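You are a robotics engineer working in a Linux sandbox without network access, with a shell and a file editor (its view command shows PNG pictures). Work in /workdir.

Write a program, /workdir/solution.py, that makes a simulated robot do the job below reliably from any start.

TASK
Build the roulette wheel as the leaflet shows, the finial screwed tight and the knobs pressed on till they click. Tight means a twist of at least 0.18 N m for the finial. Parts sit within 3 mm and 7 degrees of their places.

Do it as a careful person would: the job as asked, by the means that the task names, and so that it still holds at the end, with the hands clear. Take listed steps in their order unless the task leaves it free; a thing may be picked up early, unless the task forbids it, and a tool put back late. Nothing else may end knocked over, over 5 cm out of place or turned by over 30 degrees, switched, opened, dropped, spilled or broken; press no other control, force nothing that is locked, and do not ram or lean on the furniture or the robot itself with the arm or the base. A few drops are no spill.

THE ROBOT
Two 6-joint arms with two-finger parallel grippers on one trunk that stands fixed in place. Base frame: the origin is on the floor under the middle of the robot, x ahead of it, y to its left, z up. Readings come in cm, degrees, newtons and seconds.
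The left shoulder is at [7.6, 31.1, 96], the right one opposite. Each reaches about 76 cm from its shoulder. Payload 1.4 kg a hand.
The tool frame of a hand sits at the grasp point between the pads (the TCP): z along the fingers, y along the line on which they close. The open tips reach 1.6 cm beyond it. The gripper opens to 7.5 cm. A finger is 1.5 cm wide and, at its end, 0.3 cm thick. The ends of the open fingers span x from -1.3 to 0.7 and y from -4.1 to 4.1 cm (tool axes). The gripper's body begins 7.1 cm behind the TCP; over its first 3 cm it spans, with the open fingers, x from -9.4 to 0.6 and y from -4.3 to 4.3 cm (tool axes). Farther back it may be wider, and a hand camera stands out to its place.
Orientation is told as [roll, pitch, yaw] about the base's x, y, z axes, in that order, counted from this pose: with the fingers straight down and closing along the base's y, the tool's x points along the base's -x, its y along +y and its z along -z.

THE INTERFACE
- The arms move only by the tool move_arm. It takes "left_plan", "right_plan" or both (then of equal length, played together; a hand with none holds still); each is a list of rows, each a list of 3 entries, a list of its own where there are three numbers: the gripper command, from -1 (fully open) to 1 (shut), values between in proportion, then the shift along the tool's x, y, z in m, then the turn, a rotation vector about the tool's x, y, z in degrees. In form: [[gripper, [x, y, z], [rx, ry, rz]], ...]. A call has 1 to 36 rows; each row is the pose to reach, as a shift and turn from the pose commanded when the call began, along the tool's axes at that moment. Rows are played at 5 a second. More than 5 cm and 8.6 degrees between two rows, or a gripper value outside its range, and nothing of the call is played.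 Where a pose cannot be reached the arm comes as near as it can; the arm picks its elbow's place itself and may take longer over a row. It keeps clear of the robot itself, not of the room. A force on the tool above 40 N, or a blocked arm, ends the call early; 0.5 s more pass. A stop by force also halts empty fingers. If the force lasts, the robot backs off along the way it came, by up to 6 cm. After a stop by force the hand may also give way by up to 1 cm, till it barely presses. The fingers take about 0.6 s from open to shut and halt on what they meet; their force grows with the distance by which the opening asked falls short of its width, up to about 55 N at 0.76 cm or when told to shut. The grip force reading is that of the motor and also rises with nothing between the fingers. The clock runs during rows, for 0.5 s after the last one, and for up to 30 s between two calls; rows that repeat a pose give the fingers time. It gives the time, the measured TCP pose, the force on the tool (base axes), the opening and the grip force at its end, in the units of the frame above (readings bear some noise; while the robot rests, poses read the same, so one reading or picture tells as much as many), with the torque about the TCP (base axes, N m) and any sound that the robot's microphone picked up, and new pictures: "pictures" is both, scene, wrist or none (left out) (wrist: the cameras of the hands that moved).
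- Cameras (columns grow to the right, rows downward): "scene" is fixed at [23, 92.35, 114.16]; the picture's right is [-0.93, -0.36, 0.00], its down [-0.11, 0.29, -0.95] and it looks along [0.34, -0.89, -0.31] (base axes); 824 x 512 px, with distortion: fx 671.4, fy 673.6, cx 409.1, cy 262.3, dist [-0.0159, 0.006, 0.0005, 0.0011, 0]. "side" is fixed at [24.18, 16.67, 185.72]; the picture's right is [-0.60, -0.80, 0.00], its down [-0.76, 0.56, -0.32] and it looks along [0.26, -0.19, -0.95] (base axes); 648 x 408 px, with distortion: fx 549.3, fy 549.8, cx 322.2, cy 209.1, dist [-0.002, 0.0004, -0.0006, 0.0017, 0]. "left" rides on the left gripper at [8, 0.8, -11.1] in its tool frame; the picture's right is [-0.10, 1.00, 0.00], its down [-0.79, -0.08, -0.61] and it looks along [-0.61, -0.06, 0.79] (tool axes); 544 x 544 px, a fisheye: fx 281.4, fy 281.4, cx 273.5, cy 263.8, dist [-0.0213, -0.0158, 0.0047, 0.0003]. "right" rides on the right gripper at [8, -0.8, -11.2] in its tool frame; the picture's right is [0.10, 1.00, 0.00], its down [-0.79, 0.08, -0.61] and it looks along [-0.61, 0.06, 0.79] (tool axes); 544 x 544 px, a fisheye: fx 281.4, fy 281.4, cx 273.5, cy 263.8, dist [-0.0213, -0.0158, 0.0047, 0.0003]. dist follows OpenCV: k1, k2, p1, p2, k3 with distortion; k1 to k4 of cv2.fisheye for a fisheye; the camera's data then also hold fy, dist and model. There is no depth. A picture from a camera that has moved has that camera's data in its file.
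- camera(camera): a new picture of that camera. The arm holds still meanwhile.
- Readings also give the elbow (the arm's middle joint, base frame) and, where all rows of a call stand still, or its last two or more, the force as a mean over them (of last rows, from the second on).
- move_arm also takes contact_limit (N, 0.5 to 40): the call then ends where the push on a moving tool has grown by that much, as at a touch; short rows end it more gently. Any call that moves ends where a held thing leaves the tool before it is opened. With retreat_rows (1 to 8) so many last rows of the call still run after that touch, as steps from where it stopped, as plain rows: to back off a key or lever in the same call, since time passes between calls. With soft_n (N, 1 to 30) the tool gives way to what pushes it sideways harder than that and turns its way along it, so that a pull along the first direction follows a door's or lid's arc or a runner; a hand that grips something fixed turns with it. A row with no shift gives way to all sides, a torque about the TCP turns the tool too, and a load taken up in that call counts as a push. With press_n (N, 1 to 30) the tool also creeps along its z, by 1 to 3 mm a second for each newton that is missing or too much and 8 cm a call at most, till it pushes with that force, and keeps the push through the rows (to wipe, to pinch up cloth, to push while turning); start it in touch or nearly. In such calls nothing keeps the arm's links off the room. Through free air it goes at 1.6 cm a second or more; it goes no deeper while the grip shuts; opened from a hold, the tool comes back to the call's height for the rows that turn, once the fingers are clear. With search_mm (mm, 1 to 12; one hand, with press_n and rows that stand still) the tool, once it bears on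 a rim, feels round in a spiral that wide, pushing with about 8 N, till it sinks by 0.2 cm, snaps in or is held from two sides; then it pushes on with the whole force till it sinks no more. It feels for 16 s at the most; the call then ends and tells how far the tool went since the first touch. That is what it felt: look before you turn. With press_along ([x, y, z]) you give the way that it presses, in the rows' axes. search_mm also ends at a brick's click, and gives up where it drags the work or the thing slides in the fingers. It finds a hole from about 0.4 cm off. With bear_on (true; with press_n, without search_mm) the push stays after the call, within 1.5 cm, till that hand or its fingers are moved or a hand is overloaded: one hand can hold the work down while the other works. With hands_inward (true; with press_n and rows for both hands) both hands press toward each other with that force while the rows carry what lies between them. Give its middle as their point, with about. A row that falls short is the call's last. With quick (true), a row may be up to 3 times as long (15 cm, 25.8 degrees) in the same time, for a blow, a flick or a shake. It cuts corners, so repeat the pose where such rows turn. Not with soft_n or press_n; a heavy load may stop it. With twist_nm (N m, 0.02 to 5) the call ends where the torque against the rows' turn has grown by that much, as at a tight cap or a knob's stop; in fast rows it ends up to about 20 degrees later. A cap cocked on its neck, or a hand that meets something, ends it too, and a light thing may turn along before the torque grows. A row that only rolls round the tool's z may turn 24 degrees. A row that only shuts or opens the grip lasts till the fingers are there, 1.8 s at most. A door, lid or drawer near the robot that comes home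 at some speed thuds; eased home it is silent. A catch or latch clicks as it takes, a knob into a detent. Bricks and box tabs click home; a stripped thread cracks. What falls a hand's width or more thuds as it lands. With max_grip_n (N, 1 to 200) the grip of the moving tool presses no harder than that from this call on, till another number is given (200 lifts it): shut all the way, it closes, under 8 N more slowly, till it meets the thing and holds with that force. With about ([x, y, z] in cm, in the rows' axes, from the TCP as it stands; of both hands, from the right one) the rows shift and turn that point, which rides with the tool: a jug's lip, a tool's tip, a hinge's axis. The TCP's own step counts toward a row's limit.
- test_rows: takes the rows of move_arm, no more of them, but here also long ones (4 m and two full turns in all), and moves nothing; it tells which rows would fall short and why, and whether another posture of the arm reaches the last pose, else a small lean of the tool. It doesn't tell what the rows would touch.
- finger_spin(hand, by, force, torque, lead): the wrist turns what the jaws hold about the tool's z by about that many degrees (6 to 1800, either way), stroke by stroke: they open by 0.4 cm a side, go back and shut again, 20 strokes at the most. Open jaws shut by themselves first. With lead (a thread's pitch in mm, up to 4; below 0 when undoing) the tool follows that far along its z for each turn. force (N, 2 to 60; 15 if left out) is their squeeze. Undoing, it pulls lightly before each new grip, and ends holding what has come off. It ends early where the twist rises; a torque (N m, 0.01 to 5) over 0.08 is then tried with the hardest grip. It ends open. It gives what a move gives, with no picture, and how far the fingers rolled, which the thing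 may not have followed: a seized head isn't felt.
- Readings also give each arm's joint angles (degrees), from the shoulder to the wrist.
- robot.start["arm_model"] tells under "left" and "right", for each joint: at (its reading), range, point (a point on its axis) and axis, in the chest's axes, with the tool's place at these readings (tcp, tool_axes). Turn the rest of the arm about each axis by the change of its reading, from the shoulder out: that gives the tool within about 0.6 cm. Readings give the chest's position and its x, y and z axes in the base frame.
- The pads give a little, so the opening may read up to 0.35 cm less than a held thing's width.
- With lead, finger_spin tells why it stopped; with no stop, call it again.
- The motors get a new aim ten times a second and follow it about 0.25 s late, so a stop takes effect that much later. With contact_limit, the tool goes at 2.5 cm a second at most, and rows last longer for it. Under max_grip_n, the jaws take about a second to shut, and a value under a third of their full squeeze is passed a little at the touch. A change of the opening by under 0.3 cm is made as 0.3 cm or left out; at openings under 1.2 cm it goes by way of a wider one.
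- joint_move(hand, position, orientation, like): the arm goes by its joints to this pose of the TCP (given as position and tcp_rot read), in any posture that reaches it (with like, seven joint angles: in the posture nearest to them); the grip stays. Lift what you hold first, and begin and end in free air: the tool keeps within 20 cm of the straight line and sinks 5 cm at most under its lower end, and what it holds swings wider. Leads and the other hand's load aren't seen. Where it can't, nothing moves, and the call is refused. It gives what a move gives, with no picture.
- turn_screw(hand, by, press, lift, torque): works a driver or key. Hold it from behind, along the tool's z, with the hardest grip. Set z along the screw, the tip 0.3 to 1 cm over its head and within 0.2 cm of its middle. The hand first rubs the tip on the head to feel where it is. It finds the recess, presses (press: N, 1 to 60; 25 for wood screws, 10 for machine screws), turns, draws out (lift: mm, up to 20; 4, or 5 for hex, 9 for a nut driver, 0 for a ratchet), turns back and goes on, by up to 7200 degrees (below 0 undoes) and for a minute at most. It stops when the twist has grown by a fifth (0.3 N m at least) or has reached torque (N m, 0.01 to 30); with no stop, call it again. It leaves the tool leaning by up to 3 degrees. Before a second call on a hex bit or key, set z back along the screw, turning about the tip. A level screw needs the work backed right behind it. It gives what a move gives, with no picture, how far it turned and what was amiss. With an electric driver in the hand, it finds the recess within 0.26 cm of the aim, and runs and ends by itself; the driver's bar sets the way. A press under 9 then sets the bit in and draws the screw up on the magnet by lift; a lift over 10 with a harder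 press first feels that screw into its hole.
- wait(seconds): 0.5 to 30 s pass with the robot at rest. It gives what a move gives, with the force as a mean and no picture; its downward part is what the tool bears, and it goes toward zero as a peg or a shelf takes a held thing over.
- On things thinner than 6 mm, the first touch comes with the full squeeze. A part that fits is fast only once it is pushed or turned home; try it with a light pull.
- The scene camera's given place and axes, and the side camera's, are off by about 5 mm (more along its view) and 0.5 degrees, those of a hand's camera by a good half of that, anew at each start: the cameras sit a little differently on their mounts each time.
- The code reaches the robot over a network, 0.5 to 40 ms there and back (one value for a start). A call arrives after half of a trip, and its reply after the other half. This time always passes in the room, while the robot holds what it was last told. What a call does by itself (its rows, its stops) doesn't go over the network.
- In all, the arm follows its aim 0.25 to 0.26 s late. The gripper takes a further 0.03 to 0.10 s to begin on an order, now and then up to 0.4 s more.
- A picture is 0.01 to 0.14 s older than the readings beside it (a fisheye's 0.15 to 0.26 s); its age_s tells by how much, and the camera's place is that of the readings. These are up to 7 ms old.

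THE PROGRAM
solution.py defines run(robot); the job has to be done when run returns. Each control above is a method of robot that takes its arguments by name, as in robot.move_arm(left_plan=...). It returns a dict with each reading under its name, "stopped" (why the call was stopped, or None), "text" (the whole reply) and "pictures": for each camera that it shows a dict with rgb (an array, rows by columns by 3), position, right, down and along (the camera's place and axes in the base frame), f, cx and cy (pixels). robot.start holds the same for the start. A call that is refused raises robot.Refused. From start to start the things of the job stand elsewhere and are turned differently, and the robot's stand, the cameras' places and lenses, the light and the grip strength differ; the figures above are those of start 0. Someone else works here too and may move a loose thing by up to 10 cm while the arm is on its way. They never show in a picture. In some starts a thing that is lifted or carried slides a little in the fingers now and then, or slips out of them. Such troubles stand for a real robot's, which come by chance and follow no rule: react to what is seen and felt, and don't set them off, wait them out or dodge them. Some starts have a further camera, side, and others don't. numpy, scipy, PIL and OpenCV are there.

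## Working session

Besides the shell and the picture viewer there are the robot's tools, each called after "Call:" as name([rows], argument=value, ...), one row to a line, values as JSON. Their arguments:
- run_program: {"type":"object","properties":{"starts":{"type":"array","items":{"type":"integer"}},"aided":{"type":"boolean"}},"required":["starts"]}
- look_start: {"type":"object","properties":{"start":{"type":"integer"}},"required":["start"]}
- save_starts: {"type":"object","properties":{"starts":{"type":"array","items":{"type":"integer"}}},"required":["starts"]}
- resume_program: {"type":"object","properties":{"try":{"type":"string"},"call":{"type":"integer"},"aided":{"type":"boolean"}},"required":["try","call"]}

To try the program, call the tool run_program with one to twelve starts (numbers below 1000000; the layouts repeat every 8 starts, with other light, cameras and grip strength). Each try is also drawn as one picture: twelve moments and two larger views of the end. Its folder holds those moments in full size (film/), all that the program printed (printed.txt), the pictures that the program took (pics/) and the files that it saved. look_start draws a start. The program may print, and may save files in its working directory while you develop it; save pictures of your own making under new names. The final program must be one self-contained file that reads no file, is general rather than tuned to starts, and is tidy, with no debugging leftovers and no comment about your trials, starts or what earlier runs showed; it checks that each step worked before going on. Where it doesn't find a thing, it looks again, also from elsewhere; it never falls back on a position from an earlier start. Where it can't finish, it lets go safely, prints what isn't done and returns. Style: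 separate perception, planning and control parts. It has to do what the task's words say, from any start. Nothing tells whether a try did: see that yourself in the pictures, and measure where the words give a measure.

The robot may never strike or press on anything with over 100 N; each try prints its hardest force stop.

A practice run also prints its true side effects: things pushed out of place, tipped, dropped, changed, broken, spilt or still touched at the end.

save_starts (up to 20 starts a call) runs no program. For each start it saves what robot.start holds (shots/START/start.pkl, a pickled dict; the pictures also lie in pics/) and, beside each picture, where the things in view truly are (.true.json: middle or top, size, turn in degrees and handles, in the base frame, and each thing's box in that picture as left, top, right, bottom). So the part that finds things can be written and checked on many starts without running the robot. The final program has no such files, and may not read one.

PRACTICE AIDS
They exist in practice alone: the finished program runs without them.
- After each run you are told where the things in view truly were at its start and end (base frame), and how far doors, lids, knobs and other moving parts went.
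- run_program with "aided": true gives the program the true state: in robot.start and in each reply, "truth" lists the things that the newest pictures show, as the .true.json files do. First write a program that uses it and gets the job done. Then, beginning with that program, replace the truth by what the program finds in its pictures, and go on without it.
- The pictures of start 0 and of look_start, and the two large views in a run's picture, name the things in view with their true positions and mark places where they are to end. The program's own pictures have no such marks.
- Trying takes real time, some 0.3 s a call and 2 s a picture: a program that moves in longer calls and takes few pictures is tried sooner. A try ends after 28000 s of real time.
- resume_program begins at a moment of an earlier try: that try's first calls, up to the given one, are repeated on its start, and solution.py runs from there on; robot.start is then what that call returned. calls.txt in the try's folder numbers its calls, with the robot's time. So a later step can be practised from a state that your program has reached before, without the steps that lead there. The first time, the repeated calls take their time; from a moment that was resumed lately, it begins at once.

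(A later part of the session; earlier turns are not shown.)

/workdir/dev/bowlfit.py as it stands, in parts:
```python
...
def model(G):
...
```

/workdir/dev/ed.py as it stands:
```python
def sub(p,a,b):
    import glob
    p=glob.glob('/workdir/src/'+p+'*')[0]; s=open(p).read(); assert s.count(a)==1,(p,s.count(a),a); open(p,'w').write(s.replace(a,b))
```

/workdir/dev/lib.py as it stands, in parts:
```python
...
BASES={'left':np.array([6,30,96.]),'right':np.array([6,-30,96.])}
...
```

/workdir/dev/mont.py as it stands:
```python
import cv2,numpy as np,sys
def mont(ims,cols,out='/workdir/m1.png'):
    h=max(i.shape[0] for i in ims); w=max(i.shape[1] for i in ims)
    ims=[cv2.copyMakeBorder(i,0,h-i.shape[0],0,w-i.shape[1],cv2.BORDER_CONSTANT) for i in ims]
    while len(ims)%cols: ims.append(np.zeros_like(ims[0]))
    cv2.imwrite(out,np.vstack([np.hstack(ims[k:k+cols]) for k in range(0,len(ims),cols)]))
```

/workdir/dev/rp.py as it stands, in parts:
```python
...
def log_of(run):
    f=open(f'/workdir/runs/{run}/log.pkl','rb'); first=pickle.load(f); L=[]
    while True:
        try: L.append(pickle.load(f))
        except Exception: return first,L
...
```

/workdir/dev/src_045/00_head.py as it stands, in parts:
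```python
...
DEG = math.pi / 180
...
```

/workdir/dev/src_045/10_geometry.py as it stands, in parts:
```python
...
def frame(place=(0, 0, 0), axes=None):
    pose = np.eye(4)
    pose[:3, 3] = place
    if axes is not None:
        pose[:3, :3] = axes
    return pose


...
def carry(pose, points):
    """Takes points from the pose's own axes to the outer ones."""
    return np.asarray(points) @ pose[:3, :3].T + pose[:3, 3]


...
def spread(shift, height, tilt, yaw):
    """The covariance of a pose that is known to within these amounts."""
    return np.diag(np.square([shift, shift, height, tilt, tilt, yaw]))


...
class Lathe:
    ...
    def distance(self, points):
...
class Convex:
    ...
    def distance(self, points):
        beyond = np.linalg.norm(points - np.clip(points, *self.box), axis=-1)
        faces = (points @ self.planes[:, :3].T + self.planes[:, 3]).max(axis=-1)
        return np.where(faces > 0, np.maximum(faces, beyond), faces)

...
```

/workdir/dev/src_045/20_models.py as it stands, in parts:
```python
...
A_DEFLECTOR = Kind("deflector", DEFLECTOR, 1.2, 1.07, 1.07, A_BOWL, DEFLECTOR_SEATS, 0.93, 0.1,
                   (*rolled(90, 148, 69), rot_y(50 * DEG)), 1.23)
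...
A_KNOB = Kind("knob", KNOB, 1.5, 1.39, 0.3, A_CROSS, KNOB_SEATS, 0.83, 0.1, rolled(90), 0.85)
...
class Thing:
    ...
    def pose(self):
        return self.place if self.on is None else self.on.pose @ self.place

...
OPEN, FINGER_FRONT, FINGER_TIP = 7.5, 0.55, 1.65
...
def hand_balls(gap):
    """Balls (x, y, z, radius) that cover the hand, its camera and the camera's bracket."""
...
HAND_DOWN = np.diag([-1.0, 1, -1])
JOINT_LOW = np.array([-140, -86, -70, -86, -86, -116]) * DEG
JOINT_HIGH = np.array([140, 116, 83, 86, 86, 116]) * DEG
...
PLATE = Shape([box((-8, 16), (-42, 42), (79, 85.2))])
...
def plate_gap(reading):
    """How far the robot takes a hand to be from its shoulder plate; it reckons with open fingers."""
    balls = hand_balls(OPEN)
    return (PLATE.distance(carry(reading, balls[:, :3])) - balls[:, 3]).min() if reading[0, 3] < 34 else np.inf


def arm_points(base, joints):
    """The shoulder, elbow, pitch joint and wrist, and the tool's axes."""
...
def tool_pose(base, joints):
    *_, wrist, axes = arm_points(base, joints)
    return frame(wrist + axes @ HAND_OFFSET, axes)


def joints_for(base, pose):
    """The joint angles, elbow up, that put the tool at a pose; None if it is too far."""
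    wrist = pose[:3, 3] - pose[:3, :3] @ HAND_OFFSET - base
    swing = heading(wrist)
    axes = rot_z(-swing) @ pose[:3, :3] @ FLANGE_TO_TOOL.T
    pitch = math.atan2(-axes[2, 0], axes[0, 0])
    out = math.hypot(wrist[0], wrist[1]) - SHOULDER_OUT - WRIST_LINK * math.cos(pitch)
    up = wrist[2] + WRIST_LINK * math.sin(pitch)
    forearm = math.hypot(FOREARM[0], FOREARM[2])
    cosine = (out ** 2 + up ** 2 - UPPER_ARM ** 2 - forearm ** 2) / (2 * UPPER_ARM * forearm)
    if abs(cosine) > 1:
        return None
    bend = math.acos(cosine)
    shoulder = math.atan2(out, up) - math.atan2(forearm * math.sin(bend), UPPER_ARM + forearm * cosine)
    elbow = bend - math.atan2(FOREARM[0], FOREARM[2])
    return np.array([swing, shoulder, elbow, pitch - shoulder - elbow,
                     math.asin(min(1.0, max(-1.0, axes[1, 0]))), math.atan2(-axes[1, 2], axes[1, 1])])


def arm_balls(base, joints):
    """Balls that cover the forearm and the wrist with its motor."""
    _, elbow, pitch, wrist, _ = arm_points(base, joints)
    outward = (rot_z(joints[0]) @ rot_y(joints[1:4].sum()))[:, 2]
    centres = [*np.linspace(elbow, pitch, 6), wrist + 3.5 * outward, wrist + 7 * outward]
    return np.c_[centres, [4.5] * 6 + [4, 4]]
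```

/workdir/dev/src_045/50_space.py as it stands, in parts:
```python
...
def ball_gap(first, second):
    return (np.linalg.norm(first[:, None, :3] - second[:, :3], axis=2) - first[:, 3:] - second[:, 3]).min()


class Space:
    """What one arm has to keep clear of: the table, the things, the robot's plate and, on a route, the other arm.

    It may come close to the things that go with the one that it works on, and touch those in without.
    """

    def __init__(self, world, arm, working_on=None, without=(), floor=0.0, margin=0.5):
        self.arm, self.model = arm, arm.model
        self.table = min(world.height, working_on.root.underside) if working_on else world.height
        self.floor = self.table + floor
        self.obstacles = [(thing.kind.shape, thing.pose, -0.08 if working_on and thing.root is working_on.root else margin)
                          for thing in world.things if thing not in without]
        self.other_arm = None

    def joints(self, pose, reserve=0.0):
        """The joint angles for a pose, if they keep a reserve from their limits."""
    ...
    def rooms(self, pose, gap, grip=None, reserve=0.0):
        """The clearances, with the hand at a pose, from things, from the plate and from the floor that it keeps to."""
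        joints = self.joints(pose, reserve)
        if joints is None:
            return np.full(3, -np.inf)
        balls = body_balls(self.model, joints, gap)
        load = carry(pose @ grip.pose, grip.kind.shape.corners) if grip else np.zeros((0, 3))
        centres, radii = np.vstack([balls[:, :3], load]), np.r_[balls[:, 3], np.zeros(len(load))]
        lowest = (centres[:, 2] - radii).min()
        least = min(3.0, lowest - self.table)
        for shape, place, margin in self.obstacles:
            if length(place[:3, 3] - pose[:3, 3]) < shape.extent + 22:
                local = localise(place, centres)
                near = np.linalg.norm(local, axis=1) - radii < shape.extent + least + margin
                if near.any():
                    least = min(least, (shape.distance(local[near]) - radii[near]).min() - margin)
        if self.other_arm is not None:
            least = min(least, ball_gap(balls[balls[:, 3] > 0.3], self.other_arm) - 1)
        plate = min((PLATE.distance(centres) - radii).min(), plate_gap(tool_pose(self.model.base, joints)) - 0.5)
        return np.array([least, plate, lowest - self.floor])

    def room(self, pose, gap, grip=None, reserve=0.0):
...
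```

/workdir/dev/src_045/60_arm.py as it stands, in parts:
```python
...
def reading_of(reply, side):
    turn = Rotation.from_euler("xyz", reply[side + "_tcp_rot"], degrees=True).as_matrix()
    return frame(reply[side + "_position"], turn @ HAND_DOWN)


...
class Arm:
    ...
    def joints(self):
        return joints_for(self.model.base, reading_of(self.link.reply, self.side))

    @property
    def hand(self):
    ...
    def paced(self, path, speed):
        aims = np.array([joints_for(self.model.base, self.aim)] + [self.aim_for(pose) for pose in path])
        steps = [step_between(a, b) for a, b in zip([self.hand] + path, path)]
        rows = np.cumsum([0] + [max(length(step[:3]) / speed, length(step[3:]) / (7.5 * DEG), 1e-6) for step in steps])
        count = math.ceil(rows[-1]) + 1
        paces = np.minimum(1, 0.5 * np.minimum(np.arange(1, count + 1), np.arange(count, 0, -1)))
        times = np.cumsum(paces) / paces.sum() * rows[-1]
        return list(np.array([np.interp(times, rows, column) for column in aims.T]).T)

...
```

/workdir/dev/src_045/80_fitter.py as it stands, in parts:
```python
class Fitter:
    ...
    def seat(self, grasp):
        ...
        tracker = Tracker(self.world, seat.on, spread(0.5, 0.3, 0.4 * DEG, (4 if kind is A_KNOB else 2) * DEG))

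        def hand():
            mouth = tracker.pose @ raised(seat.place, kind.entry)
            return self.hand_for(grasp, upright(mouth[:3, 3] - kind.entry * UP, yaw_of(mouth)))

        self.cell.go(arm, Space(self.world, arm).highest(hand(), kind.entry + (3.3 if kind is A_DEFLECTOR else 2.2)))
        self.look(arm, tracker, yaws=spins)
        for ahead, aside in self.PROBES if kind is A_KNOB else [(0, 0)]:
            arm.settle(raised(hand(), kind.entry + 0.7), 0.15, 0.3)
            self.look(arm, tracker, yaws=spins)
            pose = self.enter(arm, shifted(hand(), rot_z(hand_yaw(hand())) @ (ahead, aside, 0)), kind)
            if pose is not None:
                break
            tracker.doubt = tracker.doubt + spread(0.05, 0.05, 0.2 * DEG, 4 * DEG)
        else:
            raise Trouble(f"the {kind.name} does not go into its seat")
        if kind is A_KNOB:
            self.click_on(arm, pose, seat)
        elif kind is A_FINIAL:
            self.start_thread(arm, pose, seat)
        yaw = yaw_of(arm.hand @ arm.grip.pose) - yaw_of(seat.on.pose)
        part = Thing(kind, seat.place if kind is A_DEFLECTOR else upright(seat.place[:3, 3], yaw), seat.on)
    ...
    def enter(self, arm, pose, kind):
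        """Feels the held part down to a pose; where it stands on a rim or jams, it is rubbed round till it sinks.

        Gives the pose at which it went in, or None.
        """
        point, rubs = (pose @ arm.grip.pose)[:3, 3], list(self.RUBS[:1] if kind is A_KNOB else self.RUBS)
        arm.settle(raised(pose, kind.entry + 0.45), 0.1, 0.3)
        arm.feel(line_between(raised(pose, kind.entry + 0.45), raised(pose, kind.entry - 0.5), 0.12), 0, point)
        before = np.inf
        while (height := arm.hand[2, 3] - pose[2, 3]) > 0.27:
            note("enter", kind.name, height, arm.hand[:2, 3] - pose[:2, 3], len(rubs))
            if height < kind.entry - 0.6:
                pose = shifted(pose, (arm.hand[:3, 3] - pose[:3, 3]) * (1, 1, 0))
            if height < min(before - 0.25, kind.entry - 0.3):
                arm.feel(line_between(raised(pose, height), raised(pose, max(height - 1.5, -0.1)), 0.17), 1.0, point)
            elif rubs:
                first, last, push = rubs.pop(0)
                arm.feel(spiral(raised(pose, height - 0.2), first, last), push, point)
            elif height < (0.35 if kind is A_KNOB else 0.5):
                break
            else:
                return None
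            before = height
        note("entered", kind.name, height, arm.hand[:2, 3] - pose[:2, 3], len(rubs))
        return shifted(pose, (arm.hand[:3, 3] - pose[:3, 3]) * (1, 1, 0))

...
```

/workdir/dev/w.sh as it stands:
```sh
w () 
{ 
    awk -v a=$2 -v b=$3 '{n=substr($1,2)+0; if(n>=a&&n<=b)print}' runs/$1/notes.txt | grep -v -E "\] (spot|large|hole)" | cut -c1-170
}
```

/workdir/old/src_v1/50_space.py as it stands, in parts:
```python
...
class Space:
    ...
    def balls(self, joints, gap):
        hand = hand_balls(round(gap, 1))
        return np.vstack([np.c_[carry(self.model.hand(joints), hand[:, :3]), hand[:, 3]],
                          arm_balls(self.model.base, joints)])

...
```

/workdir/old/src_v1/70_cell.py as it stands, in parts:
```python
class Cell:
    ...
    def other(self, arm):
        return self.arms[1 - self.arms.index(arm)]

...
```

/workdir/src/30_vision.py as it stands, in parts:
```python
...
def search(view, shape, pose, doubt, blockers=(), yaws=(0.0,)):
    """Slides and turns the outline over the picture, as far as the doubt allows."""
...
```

```bash
cd /workdir/dev; cat > t21.py <<'EOF'
from rp import *
for run in sorted(os.path.basename(d) for d in glob.glob('/workdir/runs/04[345]*')):
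    try: first,L=log_of(run)
    except Exception as e: continue
    J={s:np.array([[i]+r[s+'_joint angles']+r[s+'_elbow']+r[s+'_position'] for i,(n,k,r) in enumerate(L) if s+'_position' in r]) for s in('left','right')}
    if not len(J['left']): continue
    print(run,[ (s,J[s][:,2].min(),int(J[s][J[s][:,2].argmin(),0]), J[s][J[s][:,2].argmin(),8:11].tolist()) for s in J])
    n=0
    for i,(nm,k,r) in enumerate(L):
        if "robot's body" in r['text'] or 'other arm' in r['text']:
            s='left' if 'left_plan' in k else 'right'; n+=1
            if n<4: print('    ',i,s,r[s+'_joint angles'],r[s+'_elbow'],r[s+'_position'],r[s+'_tcp_rot'],[l for l in r['text'].split('\n') if 'reach' in l][0][60:150])
    del L
EOF
python t21.py
```

```text
043_start112 [('left', np.float64(-4.1), 323, [6.11, 29.99, 122.3]), ('right', np.float64(5.0), 25, [10.28, -30.0, 122.32])]
043_start113 [('left', np.float64(-17.8), 40, [1.01, 33.39, 121.09]), ('right', np.float64(-2.7), 66, [6.6, -29.51, 122.41])]
043_start114 [('left', np.float64(4.5), 542, [10.0, 30.71, 122.29]), ('right', np.float64(-36.9), 63, [-7.4, -33.4, 117.1])]
043_start115 [('left', np.float64(4.8), 286, [10.2, 30.72, 122.31]), ('right', np.float64(-37.2), 59, [-7.49, -33.58, 117.01])]
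     60 right [14.8, -37.1, 0.0, 144.0, 36.3, 101.0, 13.4] [-7.49, -33.58, 117.01] [27.97, -26.44, 93.95] [-0.7, -38.2, -2.0] ow 4 (row 4: the arm would meet the robot's body; short by 0.4 cm and 1.0 degrees)
043_start116 [('left', np.float64(-14.2), 40, [2.29, 32.49, 121.59]), ('right', np.float64(-30.8), 720, [-4.19, -35.41, 118.69])]
043_start117 [('left', np.float64(5.1), 9, [10.3, 30.01, 122.3]), ('right', np.float64(-37.9), 66, [-7.7, -33.69, 116.8])]
044_start118 [('left', np.float64(-14.4), 40, [2.09, 32.41, 121.6]), ('right', np.float64(4.7), 0, [9.4, -32.39, 122.29])]
044_start119 [('left', np.float64(4.9), 9, [10.19, 30.0, 122.3]), ('right', np.float64(-38.3), 63, [-7.99, -33.3, 116.7])]
044_start120 [('left', np.float64(4.1), 0, [9.21, 32.2, 122.31]), ('right', np.float64(4.8), 25, [10.18, -30.0, 122.3])]
044_start121 [('left', np.float64(-14.3), 40, [2.11, 32.4, 121.59]), ('right', np.float64(-2.8), 66, [6.6, -29.6, 122.4])]
044_start122 [('left', np.float64(5.0), 9, [10.29, 30.02, 122.29]), ('right', np.float64(-36.1), 60, [-7.13, -33.31, 117.3])]
     43 left [80.3, 43.1, 0.0, 56.6, 49.2, 91.4, 2.2] [9.39, 10.19, 115.29] [15.28, -23.06, 94.22] [0.1, -31.2, -77.7] w 5 (row 5: the arm would meet the other arm; short by 3.5 cm and 3.0 degrees)
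044_start123 [('left', np.float64(5.1), 8, [10.29, 30.11, 122.31]), ('right', np.float64(-36.9), 60, [-7.51, -33.31, 117.11])]
044_start124 [('left', np.float64(-14.2), 40, [2.3, 32.5, 121.62]), ('right', np.float64(-12.9), 69, [2.9, -32.29, 121.7])]
044_start125 [('left', np.float64(5.0), 9, [10.3, 30.01, 122.3]), ('right', np.float64(-16.5), 56, [1.71, -33.49, 121.29])]
044_start126 [('left', np.float64(-14.5), 40, [2.09, 32.41, 121.6]), ('right', np.float64(-2.5), 66, [6.7, -29.5, 122.41])]
044_start127 [('left', np.float64(3.9), 305, [9.81, 29.5, 122.28]), ('right', np.float64(-37.6), 66, [-7.71, -33.09, 116.92])]
044_start128 [('left', np.float64(-4.8), 330, [5.82, 30.12, 122.3]), ('right', np.float64(5.0), 254, [8.3, -26.41, 122.3])]
044_start129 [('left', np.float64(-13.9), 44, [2.4, 32.41, 121.6]), ('right', np.float64(-17.1), 266, [0.41, -31.29, 121.22])]
045_start130 [('left', np.float64(5.0), 9, [10.28, 30.0, 122.32]), ('right', np.float64(-36.3), 63, [-7.2, -33.39, 117.29])]
045_start131 [('left', np.float64(4.8), 9, [10.2, 30.0, 122.3]), ('right', np.float64(-41.7), 1051, [-7.6, -37.71, 115.71])]
     371 right [4.9, -39.1, 0.0, 149.9, 37.6, 114.1, 30.7] [-8.59, -31.22, 116.49] [25.81, -33.07, 91.39] [-2.4, -38.9, -31.9] ow 4 (row 4: the arm would meet the robot's body; short by 2.6 cm and 4.0 degrees)
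     1054 right [27.9, -41.4, 0.0, 154.5, 31.7, 114.4, 27.3] [-7.71, -37.2, 115.81] [25.79, -25.21, 90.35] [-2.7, -41.9, -6.2] ow 1 (row 1: the arm would meet the robot's body; short by 0.8 cm and 3.0 degrees)
045_start132 [('left', np.float64(-15.1), 177, [2.02, 32.8, 121.49]), ('right', np.float64(-15.8), 338, [1.2, -31.99, 121.39])]
045_start133 [('left', np.float64(3.7), 411, [9.69, 30.49, 122.31]), ('right', np.float64(-48.1), 519, [-11.6, -28.18, 113.59])]
     494 right [-10.1, -36.6, 0.0, 150.7, 28.3, 84.2, -5.7] [-7.5, -27.58, 117.2] [28.1, -32.66, 90.97] [1.4, -37.9, -2.9] ow 8 (row 8: the arm would meet the robot's body; short by 0.4 cm and 1.0 degrees)
     519 right [-5.9, -48.1, 0.0, 160.0, 33.3, 70.2, -23.1] [-11.6, -28.18, 113.59] [23.83, -27.79, 88.36] [2.3, -39.4, 22.6] ow 6 (row 6: the arm would meet the robot's body; short by 0.1 cm and 4.0 degrees)
     520 right [-5.9, -48.1, 0.0, 160.0, 33.3, 70.2, -23.1] [-11.6, -28.18, 113.59] [23.83, -27.78, 88.36] [2.3, -39.4, 22.6] ow 1 (row 1: the arm would meet the robot's body; short by 0.3 cm and 4.0 degrees)
045_start136 [('left', np.float64(5.0), 0, [9.59, 32.38, 122.3]), ('right', np.float64(-15.8), 151, [1.0, -31.49, 121.41])]
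045_start137 [('left', np.float64(-19.2), 38, [0.7, 34.0, 120.88]), ('right', np.float64(-33.9), 367, [-4.81, -36.71, 117.91])]
```

```bash
cd /workdir/dev; cat > t22.py <<'EOF'
exec(open('lib.py').read())
E=[([27.97,-26.44,93.95],[-0.7,-38.2,-2.0]),([15.28,-23.06,94.22],[0.1,-31.2,-77.7]),([25.81,-33.07,91.39],[-2.4,-38.9,-31.9]),([25.79,-25.21,90.35],[-2.7,-41.9,-6.2]),([28.1,-32.66,90.97],[1.4,-37.9,-2.9]),([23.83,-27.79,88.36],[2.3,-39.4,22.6])]
for p,r in E:
    P=frame(p,Rotation.from_euler('xyz',r,degrees=True).as_matrix()@HAND_DOWN); b=hand_balls(7.5); c=carry(P,b[:,:3]); d=np.linalg.norm(c[:,:2]-(6,-30),axis=1)-b[:,3]
    k=d.argmin(); J=joints_for(BASES['right'],P); sh,el,*_=arm_points(BASES['right'],J) if J is not None else (0,0)
    ua=np.c_[np.linspace(sh,el,20),np.zeros(20)]
    print(b[k],c[k],d[k],'upper arm',ball_gap(np.c_[c,b[:,3]],ua),J/DEG)
EOF
python t22.py; cat t17.out | tail -3;  ls sv_*.pkl | wc -l
```

```text
[  8.   -0.8 -11.1   1.9] [ 14.8  -26.64  97.73] 7.516174596495217 upper arm 5.729836296271555 [ 14.79 -37.16  54.05  36.28 -10.97  13.37]
[-7.83 -5.9  -6.5   0.52] [ 10.22 -27.58 103.83] 4.341168801658335 upper arm 4.396793021149484 [ 54.85 -22.23  42.51  91.92 -22.51 137.  ]
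[  8.   -0.8 -11.1   1.9] [ 14.42 -26.37  95.02] 7.265597420011778 upper arm 5.460176630022181 [  4.92 -39.02  59.89  37.6  -24.18  30.75]
[  8.   -0.8 -11.1   1.9] [ 12.45 -24.04  93.29] 6.885633743549949 upper arm 5.48687099629594 [ 27.92 -41.42  64.54  31.61 -24.41  27.29]
[  8.    0.8 -11.1   1.9] [ 15.   -31.47  94.83] 7.221149028588869 upper arm 5.317305250963928 [-10.07 -36.58  60.71  28.33   5.79  -5.68]
[  8.    0.8 -11.1   1.9] [ 11.47 -32.55  91.88] 4.134981917924236 upper arm 3.6272749221461424 [ -5.73 -48.14  70.01  33.21  19.65 -22.92]
18
```

```bash
cd /workdir; cat > dev/t23.py <<'EOF'
import glob,re,numpy as np
R=[]
for f in sorted(glob.glob('/workdir/runs/04[3-9]*/notes.txt')+glob.glob('/workdir/runs/0[5-9]*/notes.txt')):
    cur=None
    for l in open(f):
        m=re.search(r'PLAN deflector (\w+) ([\d.]+) lean (-?\d+) yaws (-?\d+) (-?\d+) \[(.*?)\] \[(.*?)\]',l)
        if m: p=np.array(m[7].split(),float); cur=[f.split('/')[-2],float(m[2]),int(m[3]),np.hypot(p[0]-6,p[1]-(30 if m[1]=='left' else -30)),[]]; R.append(cur)
        m=re.search(r'entered deflector ([-\d.]+) \[(.*?)\] (\d)',l)
        if m and cur: cur[4].append((float(m[1]),round(float(np.linalg.norm(np.array(m[2].split(),float))),2),5-int(m[3])))
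        if 'does not go into' in l and 'deflector' in l: cur[4].append('FAIL')
R=[r for r in R if r[4]]
print(len(R))
for lo,hi in ((0,40),(40,48),(48,52),(52,56),(56,59),(59,70)):
    S=[r for r in R if lo<=r[3]<hi]; print(lo,hi,len(S),'rubs',np.bincount([6 if r[4][0]=='FAIL' else r[4][0][2] for r in S]))
for r in R:
    if r[4][0]=='FAIL' or r[4][0][2]>=2 or r[3]>57: print(r[0],r[1],r[2],round(r[3],1),r[4])
EOF
python dev/t23.py
```

```text
122
0 40 55 rubs [46  8  0  1]
40 48 18 rubs [ 5 11  2]
48 52 11 rubs [1 9 1]
52 56 14 rubs [4 9 0 0 1]
56 59 5 rubs [1 3 1]
59 70 19 rubs [ 2 12  2  0  0  1  2]
043_start112 2.7 30 57.7 [(0.03, 0.06, 1)]
043_start112 5.6 45 63.9 [(0.14, 0.12, 1)]
043_start113 4.9 40 62.2 [(0.15, 0.15, 1)]
043_start113 5.0 40 60.9 [(0.13, 0.07, 2)]
043_start113 5.1 40 61.0 [(0.05, 0.18, 1)]
043_start113 1.0 10 42.2 [(0.14, 0.07, 2)]
043_start113 1.1 15 47.0 [(-0.03, 0.11, 2)]
043_start116 3.8 35 60.3 [(0.05, 0.1, 1)]
043_start116 3.8 35 59.3 [(0.06, 0.02, 1)]
043_start117 0.8 10 37.6 [(0.25, 0.24, 3)]
044_start121 4.8 40 62.1 [(0.09, 0.16, 2)]
044_start121 5.1 40 60.9 ['FAIL', (-0.02, 0.02, 2)]
044_start121 5.0 40 60.8 [(-0.11, 0.18, 1)]
044_start121 4.4 40 50.7 [(-0.06, 0.08, 2)]
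044_start128 2.8 30 57.7 [(0.08, 0.12, 1)]
044_start128 5.2 40 63.4 [(0.13, 0.08, 1)]
044_start128 2.4 25 56.2 [(0.21, 0.17, 2)]
044_start129 4.8 40 62.1 [(0.08, 0.18, 1)]
044_start129 5.1 45 61.0 [(0.05, 0.01, 1)]
045_start132 3.9 35 60.3 [(0.01, 0.21, 1)]
045_start132 3.9 35 59.2 [(0.05, 0.12, 0)]
045_start136 2.0 30 58.0 [(0.03, 0.11, 1)]
045_start136 5.1 40 61.4 [(0.2, 0.09, 1)]
045_start137 4.8 40 62.0 [(0.08, 0.15, 1)]
045_start137 5.1 40 60.8 [(0.5, 0.9, 5)]
045_start137 2.2 25 54.7 [(-0.16, 0.4, 4)]
045_start137 5.0 40 60.7 ['FAIL', (0.14, 0.07, 1)]
045_start137 5.0 40 60.8 [(0.03, 0.12, 0)]
```

```bash
cd /workdir; . dev/w.sh; w 044_start121 100 135; grep -n "PLAN deflector" runs/045_start137/notes.txt | cut -c1-150; awk '{n=substr($1,2)+0; if(n>=108&&n<=132)print}' runs/044_start121/quiet.txt | cut -c1-150
```

```text
[100 951s] see tray 0.99 0.66 [-0.27  0.02  0.12 -0.14  0.41 -0.91]
[100 951s] see deflector 0.89 1.00 [-0.    0.05  0.06 -0.14  0.14 -0.03]
[102 954s] see deflector 0.93 1.00 [ 0.11 -0.02 -0.09 -0.24 -0.07 -0.55]
[104 956s] see deflector 0.92 1.00 [-0.01 -0.   -0.03 -0.14 -0.13 -0.04]
[105 957s] closed deflector 1.07 [ 0.02 -0.    0.06]
[107 960s] held 0.91 0.73 [-0.01 -0.01  0.01 -0.23  0.61 -0.45]
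[110 966s] held 0.85 0.71 [ 0.   -0.02  0.01  0.05  0.38 -0.26]
[110 967s] see bowl 0.89 0.39 [-0.19  0.29  0.07 -0.03  0.55  0.23]
[113 971s] held 0.75 0.71 [ 0.   -0.01  0.01  0.01  0.67  0.31]
[113 971s] see bowl 0.81 0.37 [ 0.05 -0.05 -0.09  0.06  0.1  -0.02]
[116 976s] enter deflector 0.86 [-0.01  0.08] 5
[117 980s] enter deflector 0.89 [-0.04 -0.03] 4
[118 985s] enter deflector 0.91 [ 0.02 -0.13] 3
[119 989s] enter deflector 0.89 [ 0.36 -0.06] 2
[120 994s] enter deflector 0.83 [-0.07 -0.23] 1
[121 998s] enter deflector 0.57 [ 0.58 -0.34] 0
[122 999s] enter deflector 0.56 [ 0.57 -0.21] 0
[122 999s] TROUBLE the deflector does not go into its seat seat:2332 <put:2298 <fetch:2631 <advance:2613 <build:2595
[127 1006s] held 0.82 0.74 [-0.   -0.02  0.01 -0.16  0.92 -0.4 ]
[127 1007s] see bowl 0.80 0.67 [-0.08 -0.09 -0.03  0.06  0.65 -0.46]
[129 1010s] held 0.88 0.74 [-0.01 -0.03  0.01 -0.04  0.72  0.25]
[129 1010s] see bowl 0.76 0.66 [-0.08  0.06 -0.09 -0.19  0.11  0.1 ]
[131 1013s] enter deflector 0.84 [0.04 0.05] 5
[132 1017s] enter deflector 0.67 [0.11 0.05] 4
[133 1021s] enter deflector 0.31 [0.08 0.1 ] 3
[134 1023s] entered deflector -0.02 [0.02 0.01] 3
31:[71 89s] PLAN deflector right 4.8 lean 40 yaws -48 0 [ 62.36 -32.66] [57.62  4.4  77.47]
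46:[96 121s] PLAN deflector right 5.1 lean 40 yaws -47 -270 [ 59.11 -29.25] [46.44 15.46 77.3 ]
69:[138 190s] PLAN deflector left 2.2 lean 25 yaws -91 -89 [47.42 14.45] [46.75 -6.45 77.32]
86:[165 233s] PLAN deflector right 5.0 lean 40 yaws -48 -269 [ 62.7  -25.95] [46.45 15.21 77.58]
112:[210 304s] PLAN deflector right 5.0 lean 40 yaws -49 -270 [ 55.66 -25.88] [46.34 15.44 77.32]
127:[233 331s] PLAN deflector right 1.7 lean 25 yaws -49 46 [ 52.53 -22.43] [54.43 -3.2  77.33]
142:[256 358s] PLAN deflector right 1.5 lean 15 yaws -49 -44 [ 56.11 -19.34] [38.75 -3.5  77.29]
158:[281 387s] PLAN deflector right 1.9 lean 20 yaws -48 1 [ 58.99 -22.77] [35.46  4.44 77.31]
176:[315 426s] PLAN deflector right 4.3 lean 40 yaws -47 10 [ 64.98 -29.6 ] [41.78  6.16 77.47]
[109 965s] settle right deflector -51.41 [0.11 0.15 0.49] [0.04 0.01 0.05]
[111 968s] settle right deflector -49.43 [0.15 0.12 0.37] [0.07 0.05 0.2 ]
[112 970s] settle right deflector -49.99 [0.01 0.03 0.25] [0.12 0.09 0.31]
[114 973s] settle right deflector -47.87 [0.05 0.1  0.31] [0.12 0.1  0.39]
[115 974s] settle right deflector -47.54 [-0.1   0.02 -0.24] [0.14 0.13 0.48]
[124 1002s] settle right deflector -53.99 [-0.11 -0.16 -0.58] [0.11 0.14 0.41]
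[126 1005s] settle right deflector 3.93 [-0.02  0.08  0.07] [0.02 0.03 0.07]
[128 1008s] settle right deflector 6.27 [0.07 0.06 0.03] [0.02 0.05 0.09]
[130 1011s] settle right deflector 6.26 [0.01 0.04 0.05] [0.04 0.07 0.1 ]
```

```bash
cd /workdir; . dev/w.sh; w 045_start137 96 128;  w 045_start137 165 192; cd dev; cat > t24.py <<'EOF'
from rp import *
first,L=log_of(sys.argv[1])
for i in map(int,sys.argv[2:]):
    n,k,r=L[i-1]; print(i,n)
    for t in r.get('truth',[]):
        if 'bowl' in t['name'] or ('deflector' in t['name'] and t['centre'][1]>8): print('  ',t)
EOF
python t24.py 045_start137 110
```

```text
[96 120s] see bowl 0.71 0.40 [-0.05 -0.02  0.    0.02  0.13  0.17]
[96 120s] confirm deflector 0.96 1.00 [ 0.01  0.    0.15  0.53 -0.3   0.05]
[96 121s] PLAN deflector right 5.1 lean 40 yaws -47 -270 [ 59.11 -29.25] [46.44 15.46 77.3 ]
[99 124s] see tray 0.99 0.72 [-0.14 -0.06  0.03 -0.23  0.47 -0.67]
[99 124s] see deflector 0.89 1.00 [ 0.    0.04  0.05 -0.1   0.19  0.41]
[101 125s] see deflector 0.90 1.00 [-0.   -0.06 -0.05 -0.32 -0.17 -0.86]
[103 127s] see deflector 0.93 1.00 [ 0.04  0.02 -0.02 -0.16  0.01 -0.16]
[104 128s] closed deflector 1.09 [-0.07 -0.04 -0.09]
[106 130s] held 0.92 0.74 [-0.02 -0.   -0.    0.05  0.2  -0.45]
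[109 136s] held 0.80 0.77 [ 0.    0.01  0.01  0.19  0.86 -0.15]
[109 137s] see bowl 0.88 0.39 [-0.03  0.09  0.07  0.1   0.62  0.2 ]
[111 139s] held 0.82 0.76 [-0.01  0.02  0.    0.    0.23 -0.2 ]
[111 139s] see bowl 0.77 0.38 [ 0.1  -0.   -0.05 -0.01  0.11  0.03]
[116 146s] enter deflector 0.95 [0.06 0.13] 5
[117 150s] enter deflector 0.91 [ 0.06 -0.18] 4
[118 155s] enter deflector 0.87 [ 0.16 -0.2 ] 3
[119 159s] enter deflector 0.63 [ 0.52 -0.17] 2
[120 163s] enter deflector 0.58 [ 0.49 -0.43] 1
[121 167s] enter deflector 0.50 [ 0.54 -0.72] 0
[121 167s] entered deflector 0.50 [ 0.54 -0.72] 0
[125 171s] see bowl 0.71 0.40 [-0.1  -0.11 -0.01 -0.02 -0.03 -0.32]
[125 171s] confirm deflector 0.57 1.00 [-0.1  -0.05 -0.68  1.3   2.91  2.97]
[125 171s] TROUBLE the deflector does not seem to sit in its seat confirm:2575 <seat:2515 <put:2472 <fetch:2804 <advance:2787
[165 233s] see bowl 0.75 0.39 [ 0.03  0.03 -0.02 -0.07  0.04 -0.01]
[165 233s] confirm deflector 0.92 1.00 [ 0.03  0.01  0.02  3.31 -1.47 -0.36]
[165 233s] PLAN deflector right 5.0 lean 40 yaws -48 -269 [ 62.7  -25.95] [46.45 15.21 77.58]
[169 237s] see tray 0.98 0.67 [-0.23 -0.1   0.08 -0.13  0.39 -0.88]
[169 237s] see deflector 0.90 1.00 [-0.04  0.08  0.01 -0.02  0.23  0.81]
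[171 239s] see deflector 0.88 1.00 [ 0.05 -0.04 -0.07 -0.25 -0.08 -0.63]
[174 242s] see deflector 0.88 1.00 [-0.03 -0.    0.   -0.11  0.07 -0.21]
[175 242s] closed deflector 1.09 [0.05 0.08 0.02]
[178 246s] held 0.93 0.74 [-0.02 -0.   -0.02 -0.28 -0.01 -0.07]
[181 250s] held 0.81 0.74 [-0.01 -0.01 -0.    0.11  0.8  -0.12]
[181 251s] see bowl 0.91 0.39 [-0.06  0.3  -0.21  0.06  0.68 -0.02]
[183 253s] held 0.85 0.77 [-0.02  0.   -0.   -0.03  0.47 -0.62]
[183 253s] see bowl 0.77 0.36 [-0.03  0.04 -0.05 -0.01 -0.06 -0.01]
[190 263s] enter deflector 0.99 [0.24 0.22] 5
[191 267s] enter deflector 1.07 [ 0.13 -0.06] 4
[192 271s] enter deflector 0.95 [ 0.47 -0.02] 3
110 move_arm
   {'name': 'roulette bowl', 'centre': [47.4, 4.2, 76.8], 'size': [30.3, 30.3, 5.7], 'yaw': -45.0, 'tilt': 0, 'foot_top_z': [74.0, 79.7]}
   {'name': 'ball deflector', 'centre': [47.3, 15.2, 80.0], 'size': [2.6, 1.2, 2.0], 'yaw': 91.0, 'tilt': 1, 'foot_top_z': [79.0, 81.0]}
```

```bash
cd /workdir/dev; python t24.py 045_start137 109 111 113 114 115 116 117 118 119 120 121 122 123 124 125 183 187 188 189 190 191 | grep -v bowl | cut -c1-150; python - <<'EOF'
from rp import *
first,L=log_of('045_start137')
for i in list(range(108,125))+list(range(182,192)):
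    n,k,r=L[i-1]
    if n=='move_arm': print(i,len(k['right_plan']),r['right_position'],r['right_tcp_rot'],r['right_force'])
EOF
```

```text
109 camera
   {'name': 'ball deflector', 'centre': [47.3, 15.0, 81.8], 'size': [2.6, 1.2, 2.0], 'yaw': 90.0, 'tilt': 1, 'foot_top_z': [80.8, 82.8]}
111 camera
   {'name': 'ball deflector', 'centre': [47.3, 15.2, 80.0], 'size': [2.6, 1.2, 2.0], 'yaw': 91.0, 'tilt': 1, 'foot_top_z': [79.0, 81.0]}
113 move_arm
   {'name': 'ball deflector', 'centre': [47.3, 15.1, 79.0], 'size': [2.6, 1.2, 2.0], 'yaw': 90.0, 'tilt': 1, 'foot_top_z': [78.0, 80.0]}
114 move_arm
   {'name': 'ball deflector', 'centre': [47.3, 15.0, 79.0], 'size': [2.6, 1.2, 2.0], 'yaw': 90.0, 'tilt': 1, 'foot_top_z': [78.0, 80.0]}
115 move_arm
   {'name': 'ball deflector', 'centre': [47.5, 15.1, 79.4], 'size': [2.6, 1.2, 2.0], 'yaw': 90.0, 'tilt': 1, 'foot_top_z': [78.3, 80.4]}
116 move_arm
   {'name': 'ball deflector', 'centre': [47.5, 15.3, 78.9], 'size': [2.6, 1.2, 2.0], 'yaw': 90.0, 'tilt': 1, 'foot_top_z': [77.9, 79.9]}
117 move_arm
   {'name': 'ball deflector', 'centre': [47.5, 14.9, 78.9], 'size': [2.6, 1.2, 2.0], 'yaw': 90.0, 'tilt': 1, 'foot_top_z': [77.9, 79.9]}
118 move_arm
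   {'name': 'ball deflector', 'centre': [47.7, 14.9, 78.9], 'size': [2.6, 1.2, 2.0], 'yaw': 90.0, 'tilt': 1, 'foot_top_z': [77.9, 79.9]}
119 move_arm
   {'name': 'ball deflector', 'centre': [48.1, 14.9, 78.7], 'size': [2.6, 1.2, 2.0], 'yaw': 90.0, 'tilt': 2, 'foot_top_z': [77.6, 79.7]}
120 move_arm
   {'name': 'ball deflector', 'centre': [48.1, 14.6, 78.6], 'size': [2.6, 1.2, 2.0], 'yaw': 90.0, 'tilt': 2, 'foot_top_z': [77.6, 79.6]}
121 move_arm
   {'name': 'ball deflector', 'centre': [48.2, 14.3, 78.6], 'size': [2.6, 1.2, 2.0], 'yaw': 89.0, 'tilt': 2, 'foot_top_z': [77.6, 79.6]}
122 move_arm
   {'name': 'ball deflector', 'centre': [48.2, 14.3, 78.6], 'size': [2.6, 1.2, 2.0], 'yaw': 89.0, 'tilt': 2, 'foot_top_z': [77.6, 79.6]}
123 move_arm
   {'name': 'ball deflector', 'centre': [48.2, 14.1, 78.5], 'size': [2.6, 1.2, 2.0], 'yaw': 89.0, 'tilt': 7, 'foot_top_z': [77.4, 79.6]}
124 move_arm
   {'name': 'ball deflector', 'centre': [48.2, 14.1, 78.5], 'size': [2.6, 1.2, 2.0], 'yaw': 89.0, 'tilt': 7, 'foot_top_z': [77.4, 79.6]}
125 camera
   {'name': 'ball deflector', 'centre': [48.2, 14.1, 78.5], 'size': [2.6, 1.2, 2.0], 'yaw': 89.0, 'tilt': 7, 'foot_top_z': [77.4, 79.6]}
183 camera
   {'name': 'ball deflector', 'centre': [47.3, 15.2, 79.4], 'size': [2.6, 1.2, 2.0], 'yaw': 90.0, 'tilt': 1, 'foot_top_z': [78.4, 80.4]}
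187 move_arm
   {'name': 'ball deflector', 'centre': [47.3, 15.1, 79.0], 'size': [2.6, 1.2, 2.0], 'yaw': 89.0, 'tilt': 0, 'foot_top_z': [78.0, 80.0]}
188 move_arm
   {'name': 'ball deflector', 'centre': [47.3, 15.1, 79.1], 'size': [2.6, 1.2, 2.0], 'yaw': 89.0, 'tilt': 1, 'foot_top_z': [78.1, 80.1]}
189 move_arm
   {'name': 'ball deflector', 'centre': [47.1, 15.3, 79.1], 'size': [2.6, 1.2, 2.0], 'yaw': 89.0, 'tilt': 1, 'foot_top_z': [78.2, 80.1]}
190 move_arm
   {'name': 'ball deflector', 'centre': [47.6, 15.5, 78.9], 'size': [2.6, 1.2, 2.0], 'yaw': 89.0, 'tilt': 2, 'foot_top_z': [77.9, 79.9]}
191 move_arm
   {'name': 'ball deflector', 'centre': [47.6, 15.1, 79.0], 'size': [2.6, 1.2, 2.0], 'yaw': 89.0, 'tilt': 1, 'foot_top_z': [78.0, 80.0]}
108 12 [46.91, 14.66, 83.95] [1.3, -39.6, 86.2] [3.6, 3.0, 0.6]
110 13 [47.02, 14.77, 82.04] [0.9, -40.7, 86.9] [-10.0, -7.7, -0.4]
112 12 [46.91, 14.8, 81.02] [1.2, -39.7, 86.6] [2.1, 1.8, -0.3]
113 12 [47.0, 14.83, 81.16] [1.3, -39.8, 86.6] [3.6, 2.9, -0.7]
114 12 [46.89, 14.71, 81.16] [1.4, -39.7, 86.5] [-2.6, -3.5, -0.5]
115 12 [47.07, 14.86, 81.52] [0.9, -39.8, 86.9] [4.5, 3.3, -0.3]
116 13 [47.14, 14.99, 81.05] [0.5, -40.4, 87.0] [2.5, 1.5, 1.0]
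117 35 [47.14, 14.67, 81.0] [0.8, -39.9, 86.7] [6.6, 5.7, 0.0]
118 35 [47.25, 14.66, 80.96] [0.4, -40.1, 86.9] [5.0, 4.2, 1.4]
119 35 [47.61, 14.69, 80.73] [-0.4, -40.2, 87.4] [-2.1, -2.3, 0.7]
120 35 [47.58, 14.42, 80.68] [0.2, -39.7, 86.7] [-5.3, -6.0, 1.5]
121 35 [47.63, 14.13, 80.59] [0.4, -39.4, 86.3] [-3.4, -4.5, 2.5]
122 3 [47.75, 14.03, 80.7] [0.3, -39.5, 86.3] [1.0, 1.0, 0.0]
123 2 [47.7, 14.01, 80.47] [0.5, -39.4, 86.1] [2.8, 2.5, 0.1]
124 13 [47.74, 13.96, 82.26] [0.5, -39.5, 86.0] [-3.7, -3.4, -0.9]
182 13 [46.96, 14.72, 81.65] [1.7, -40.6, 86.2] [1.5, 0.0, -0.5]
184 12 [47.08, 14.91, 81.77] [1.5, -40.7, 85.9] [-3.4, -3.5, 0.3]
185 12 [46.94, 14.75, 81.04] [1.9, -40.3, 85.5] [2.6, 2.8, -1.2]
186 12 [46.86, 14.75, 81.48] [2.0, -40.1, 85.5] [-0.4, -0.3, 0.2]
187 12 [46.91, 14.74, 81.27] [2.1, -40.3, 85.5] [-3.0, -2.3, -1.4]
188 12 [47.02, 14.65, 81.39] [1.9, -40.3, 85.5] [-6.2, -4.8, -1.4]
189 12 [46.84, 14.81, 81.38] [2.0, -40.1, 85.5] [-2.0, -1.8, -1.2]
190 13 [47.24, 15.06, 81.16] [0.9, -41.1, 86.2] [5.6, 4.4, 1.4]
191 35 [47.12, 14.77, 81.24] [1.9, -40.2, 85.3] [-2.3, -2.4, -0.2]
```

```bash
cd /workdir; cat > /tmp/e.py <<'EOF'
exec(open('/workdir/dev/ed.py').read())
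sub('20','''def joints_for(base, pose):
    """The joint angles, elbow up, that put the tool at a pose; None if it is too far."""''','''def joints_for(base, pose, stretch=False):
    """The joint angles, elbow up, that put the tool at a pose; if it is too far, None or the stretched arm."""''')
sub('20','''    if abs(cosine) > 1:
        return None
    bend = math.acos(cosine)
''','''    if abs(cosine) > 1 and not stretch:
        return None
    bend = math.acos(min(1.0, max(-1.0, cosine)))
''')
sub('20','''def arm_balls(base, joints):''','''def upper_arm_balls(base, joints):
    return np.c_[np.linspace(*arm_points(base, joints)[:2], 7), [6.2] * 7]


def arm_balls(base, joints):''')
sub('20','JOINT_LOW = np.array([-140, -86,','JOINT_LOW = np.array([-140, -40,')
sub('50','''        self.other_arm = None

''','''        self.other_arm, self.other_shoulder = None, upper_arm_balls(arm.other.model.base, np.zeros(6))

''')
sub('50','''        """The clearances, with the hand at a pose, from things, from the plate and from the floor that it keeps to."""''','''        """The clearances, with the hand at a pose, from things, from the robot and from the floor that it keeps to."""''')
sub('50','''        plate = min((PLATE.distance(centres) - radii).min(), plate_gap(tool_pose(self.model.base, joints)) - 0.5)
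        return np.array([least, plate, lowest - self.floor])
''','''        robot = min((PLATE.distance(centres) - radii).min(), plate_gap(tool_pose(self.model.base, joints)) - 0.5)
        if pose[0, 3] < 36:
            shoulders = np.vstack([upper_arm_balls(self.model.base, joints), self.other_shoulder])
            robot = min(robot, ball_gap(balls[:len(hand_balls(OPEN))], shoulders))
        return np.array([least, robot, lowest - self.floor])
''')
sub('50',"the table, the things, the robot's plate and, on a route, the other arm.","the table, the things, the robot and, on a route, the other arm.")
sub('60','''        return joints_for(self.model.base, reading_of(self.link.reply, self.side))

''','''        return joints_for(self.model.base, reading_of(self.link.reply, self.side), stretch=True)

    @property
    def aimed_joints(self):
        return joints_for(self.model.base, self.aim, stretch=True)

''')
import glob
p=glob.glob('/workdir/src/60*')[0]; s=open(p).read(); s=s.replace('joints_for(self.model.base, self.aim)','self.aimed_joints'); open(p,'w').write(s)
sub('80','''        for ahead, aside in self.PROBES if kind is A_KNOB else [(0, 0)]:''','''        for ahead, aside in self.PROBES if kind is A_KNOB else [(0, 0)] * (3 if kind is A_DEFLECTOR else 1):''')
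sub('80','''            tracker.doubt = tracker.doubt + spread(0.05, 0.05, 0.2 * DEG, 4 * DEG)''','''            tracker.doubt = tracker.doubt + spread(0.05, 0.05, 0.2 * DEG, (4 if kind is A_KNOB else 1) * DEG)''')
sub('80','''list(self.RUBS[:1] if kind is A_KNOB else self.RUBS)''','''list(self.RUBS[:{A_KNOB: 1, A_DEFLECTOR: 3}.get(kind)])''')
sub('80','''            elif height < (0.35 if kind is A_KNOB else 0.5):''','''            elif height < min(0.5, 0.42 * kind.entry):''')
EOF
python /tmp/e.py; . dev/w.sh; w 043_start115 71 85; w 044_start129 436 452; cd dev; python - <<'EOF'
from rp import *
first,L=log_of('043_start115')
for i in range(77,83):
    n,k,r=L[i-1]
    if n=='move_arm': print(i,r['time'],len(k['right_plan']),r['right_position'],r['right_tcp_rot'],r['right_finger_gap'],r.get('heard'))
first,L=log_of('044_start129')
for i in range(436,452):
    n,k,r=L[i-1]
    if n=='move_arm': s='left' if 'left_plan' in k else 'right'; print(i,r['time'],len(k[s+'_plan']),r[s+'_position'],r[s+'_tcp_rot'],r[s+'_finger_gap'],r.get('heard'))
EOF
ls sv_*.pkl | wc -l
```

```text
[73 140s] see tray 0.99 0.74 [ 0.11 -0.31  0.39 -0.56  0.14 -0.  ]
[73 140s] see deflector 0.93 1.00 [ 0.01  0.05  0.11 -0.14  0.07  0.23]
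[75 142s] see deflector 0.93 1.00 [ 0.02  0.06  0.12 -0.04  0.17  0.04]
[77 144s] see deflector 0.91 1.00 [ 0.09  0.   -0.04 -0.12  0.19 -0.02]
[78 144s] closed deflector 1.08 [-0.16 -0.07  0.14]
[80 146s] held 0.85 0.78 [ 0.02 -0.02 -0.01 -1.   -0.77 -0.  ]
[81 148s] STOPPED move_arm stopped in row 8 (right hand): the held thing left the tool; the commanded pose is now the measured one
[81 148s] TROUBLE the deflector slipped out of the fingers play:1954 <follow:1960 <travel:2016 <go:2021 <seat:2219
[439 1475s] see finial 0.90 1.00 [-0.24  0.08  0.02  0.24  0.14 -0.01]
[441 1477s] see finial 0.93 1.00 [ 0.03 -0.03  0.04  0.17  0.15  0.06]
[443 1479s] see finial 0.94 1.00 [-0.1  -0.04 -0.    0.03  0.28  0.16]
[444 1480s] closed finial 2.48 [0.03 0.08 0.06]
[446 1483s] held 0.53 0.79 [ 0.19  0.04  0.11  1.26 -1.28 -0.2 ]
[446 1483s] SLID 0.90 0.84 [ 0.33  0.14  1.68 -2.76 -0.46  0.67]
[449 1488s] held 0.88 0.84 [-0.    0.02 -0.01 -0.65 -0.25  0.11]
[449 1488s] see rotor 0.93 0.67 [ 0.03  0.07 -0.15  0.5  -0.28 -0.  ]
[451 1491s] held 0.92 0.84 [-0.02  0.03  0.04 -0.63  0.02  0.1 ]
[451 1491s] see rotor 0.95 0.67 [-0.05  0.08 -0.01  0.12 -0.04  0.03]
78 180.7 2 [22.2, -65.09, 78.31] [-1.4, -7.2, -85.2] 1.08 None
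79 183.8 13 [22.14, -65.13, 80.29] [-1.3, -7.1, -85.2] 1.08 None
81 186.7 19 [35.53, -54.78, 83.56] [-2.4, -7.4, -86.8] 0.0 None
82 187.8 3 [35.53, -54.8, 83.56] [-2.4, -7.4, -86.8] 0.0 None
436 1082.9 17 [29.58, 49.35, 98.81] [-0.6, -5.2, 42.6] 3.85 None
437 1088.5 22 [23.51, 7.29, 81.93] [-1.5, -10.4, 91.5] 3.78 None
438 1091.7 12 [23.41, 7.34, 81.4] [-1.0, -9.8, 91.9] 4.06 None
440 1095.4 13 [23.46, 7.54, 79.02] [-1.1, -10.1, 91.9] 4.06 None
442 1099.1 13 [23.23, 7.55, 76.59] [-1.0, -10.1, 91.8] 4.06 None
444 1100.8 2 [23.25, 7.53, 76.59] [-1.0, -10.1, 91.8] 2.48 None
445 1104.2 13 [23.28, 7.26, 78.57] [-0.8, -9.7, 92.0] 1.05 None
447 1108.3 14 [44.27, -4.65, 93.18] [-3.3, -10.7, 30.9] 1.05 None
448 1111.5 12 [44.1, -4.69, 92.39] [-3.4, -9.9, 30.5] 1.05 None
450 1115.5 13 [44.13, -4.65, 91.05] [-4.3, -10.1, 30.6] 1.05 None
21
```

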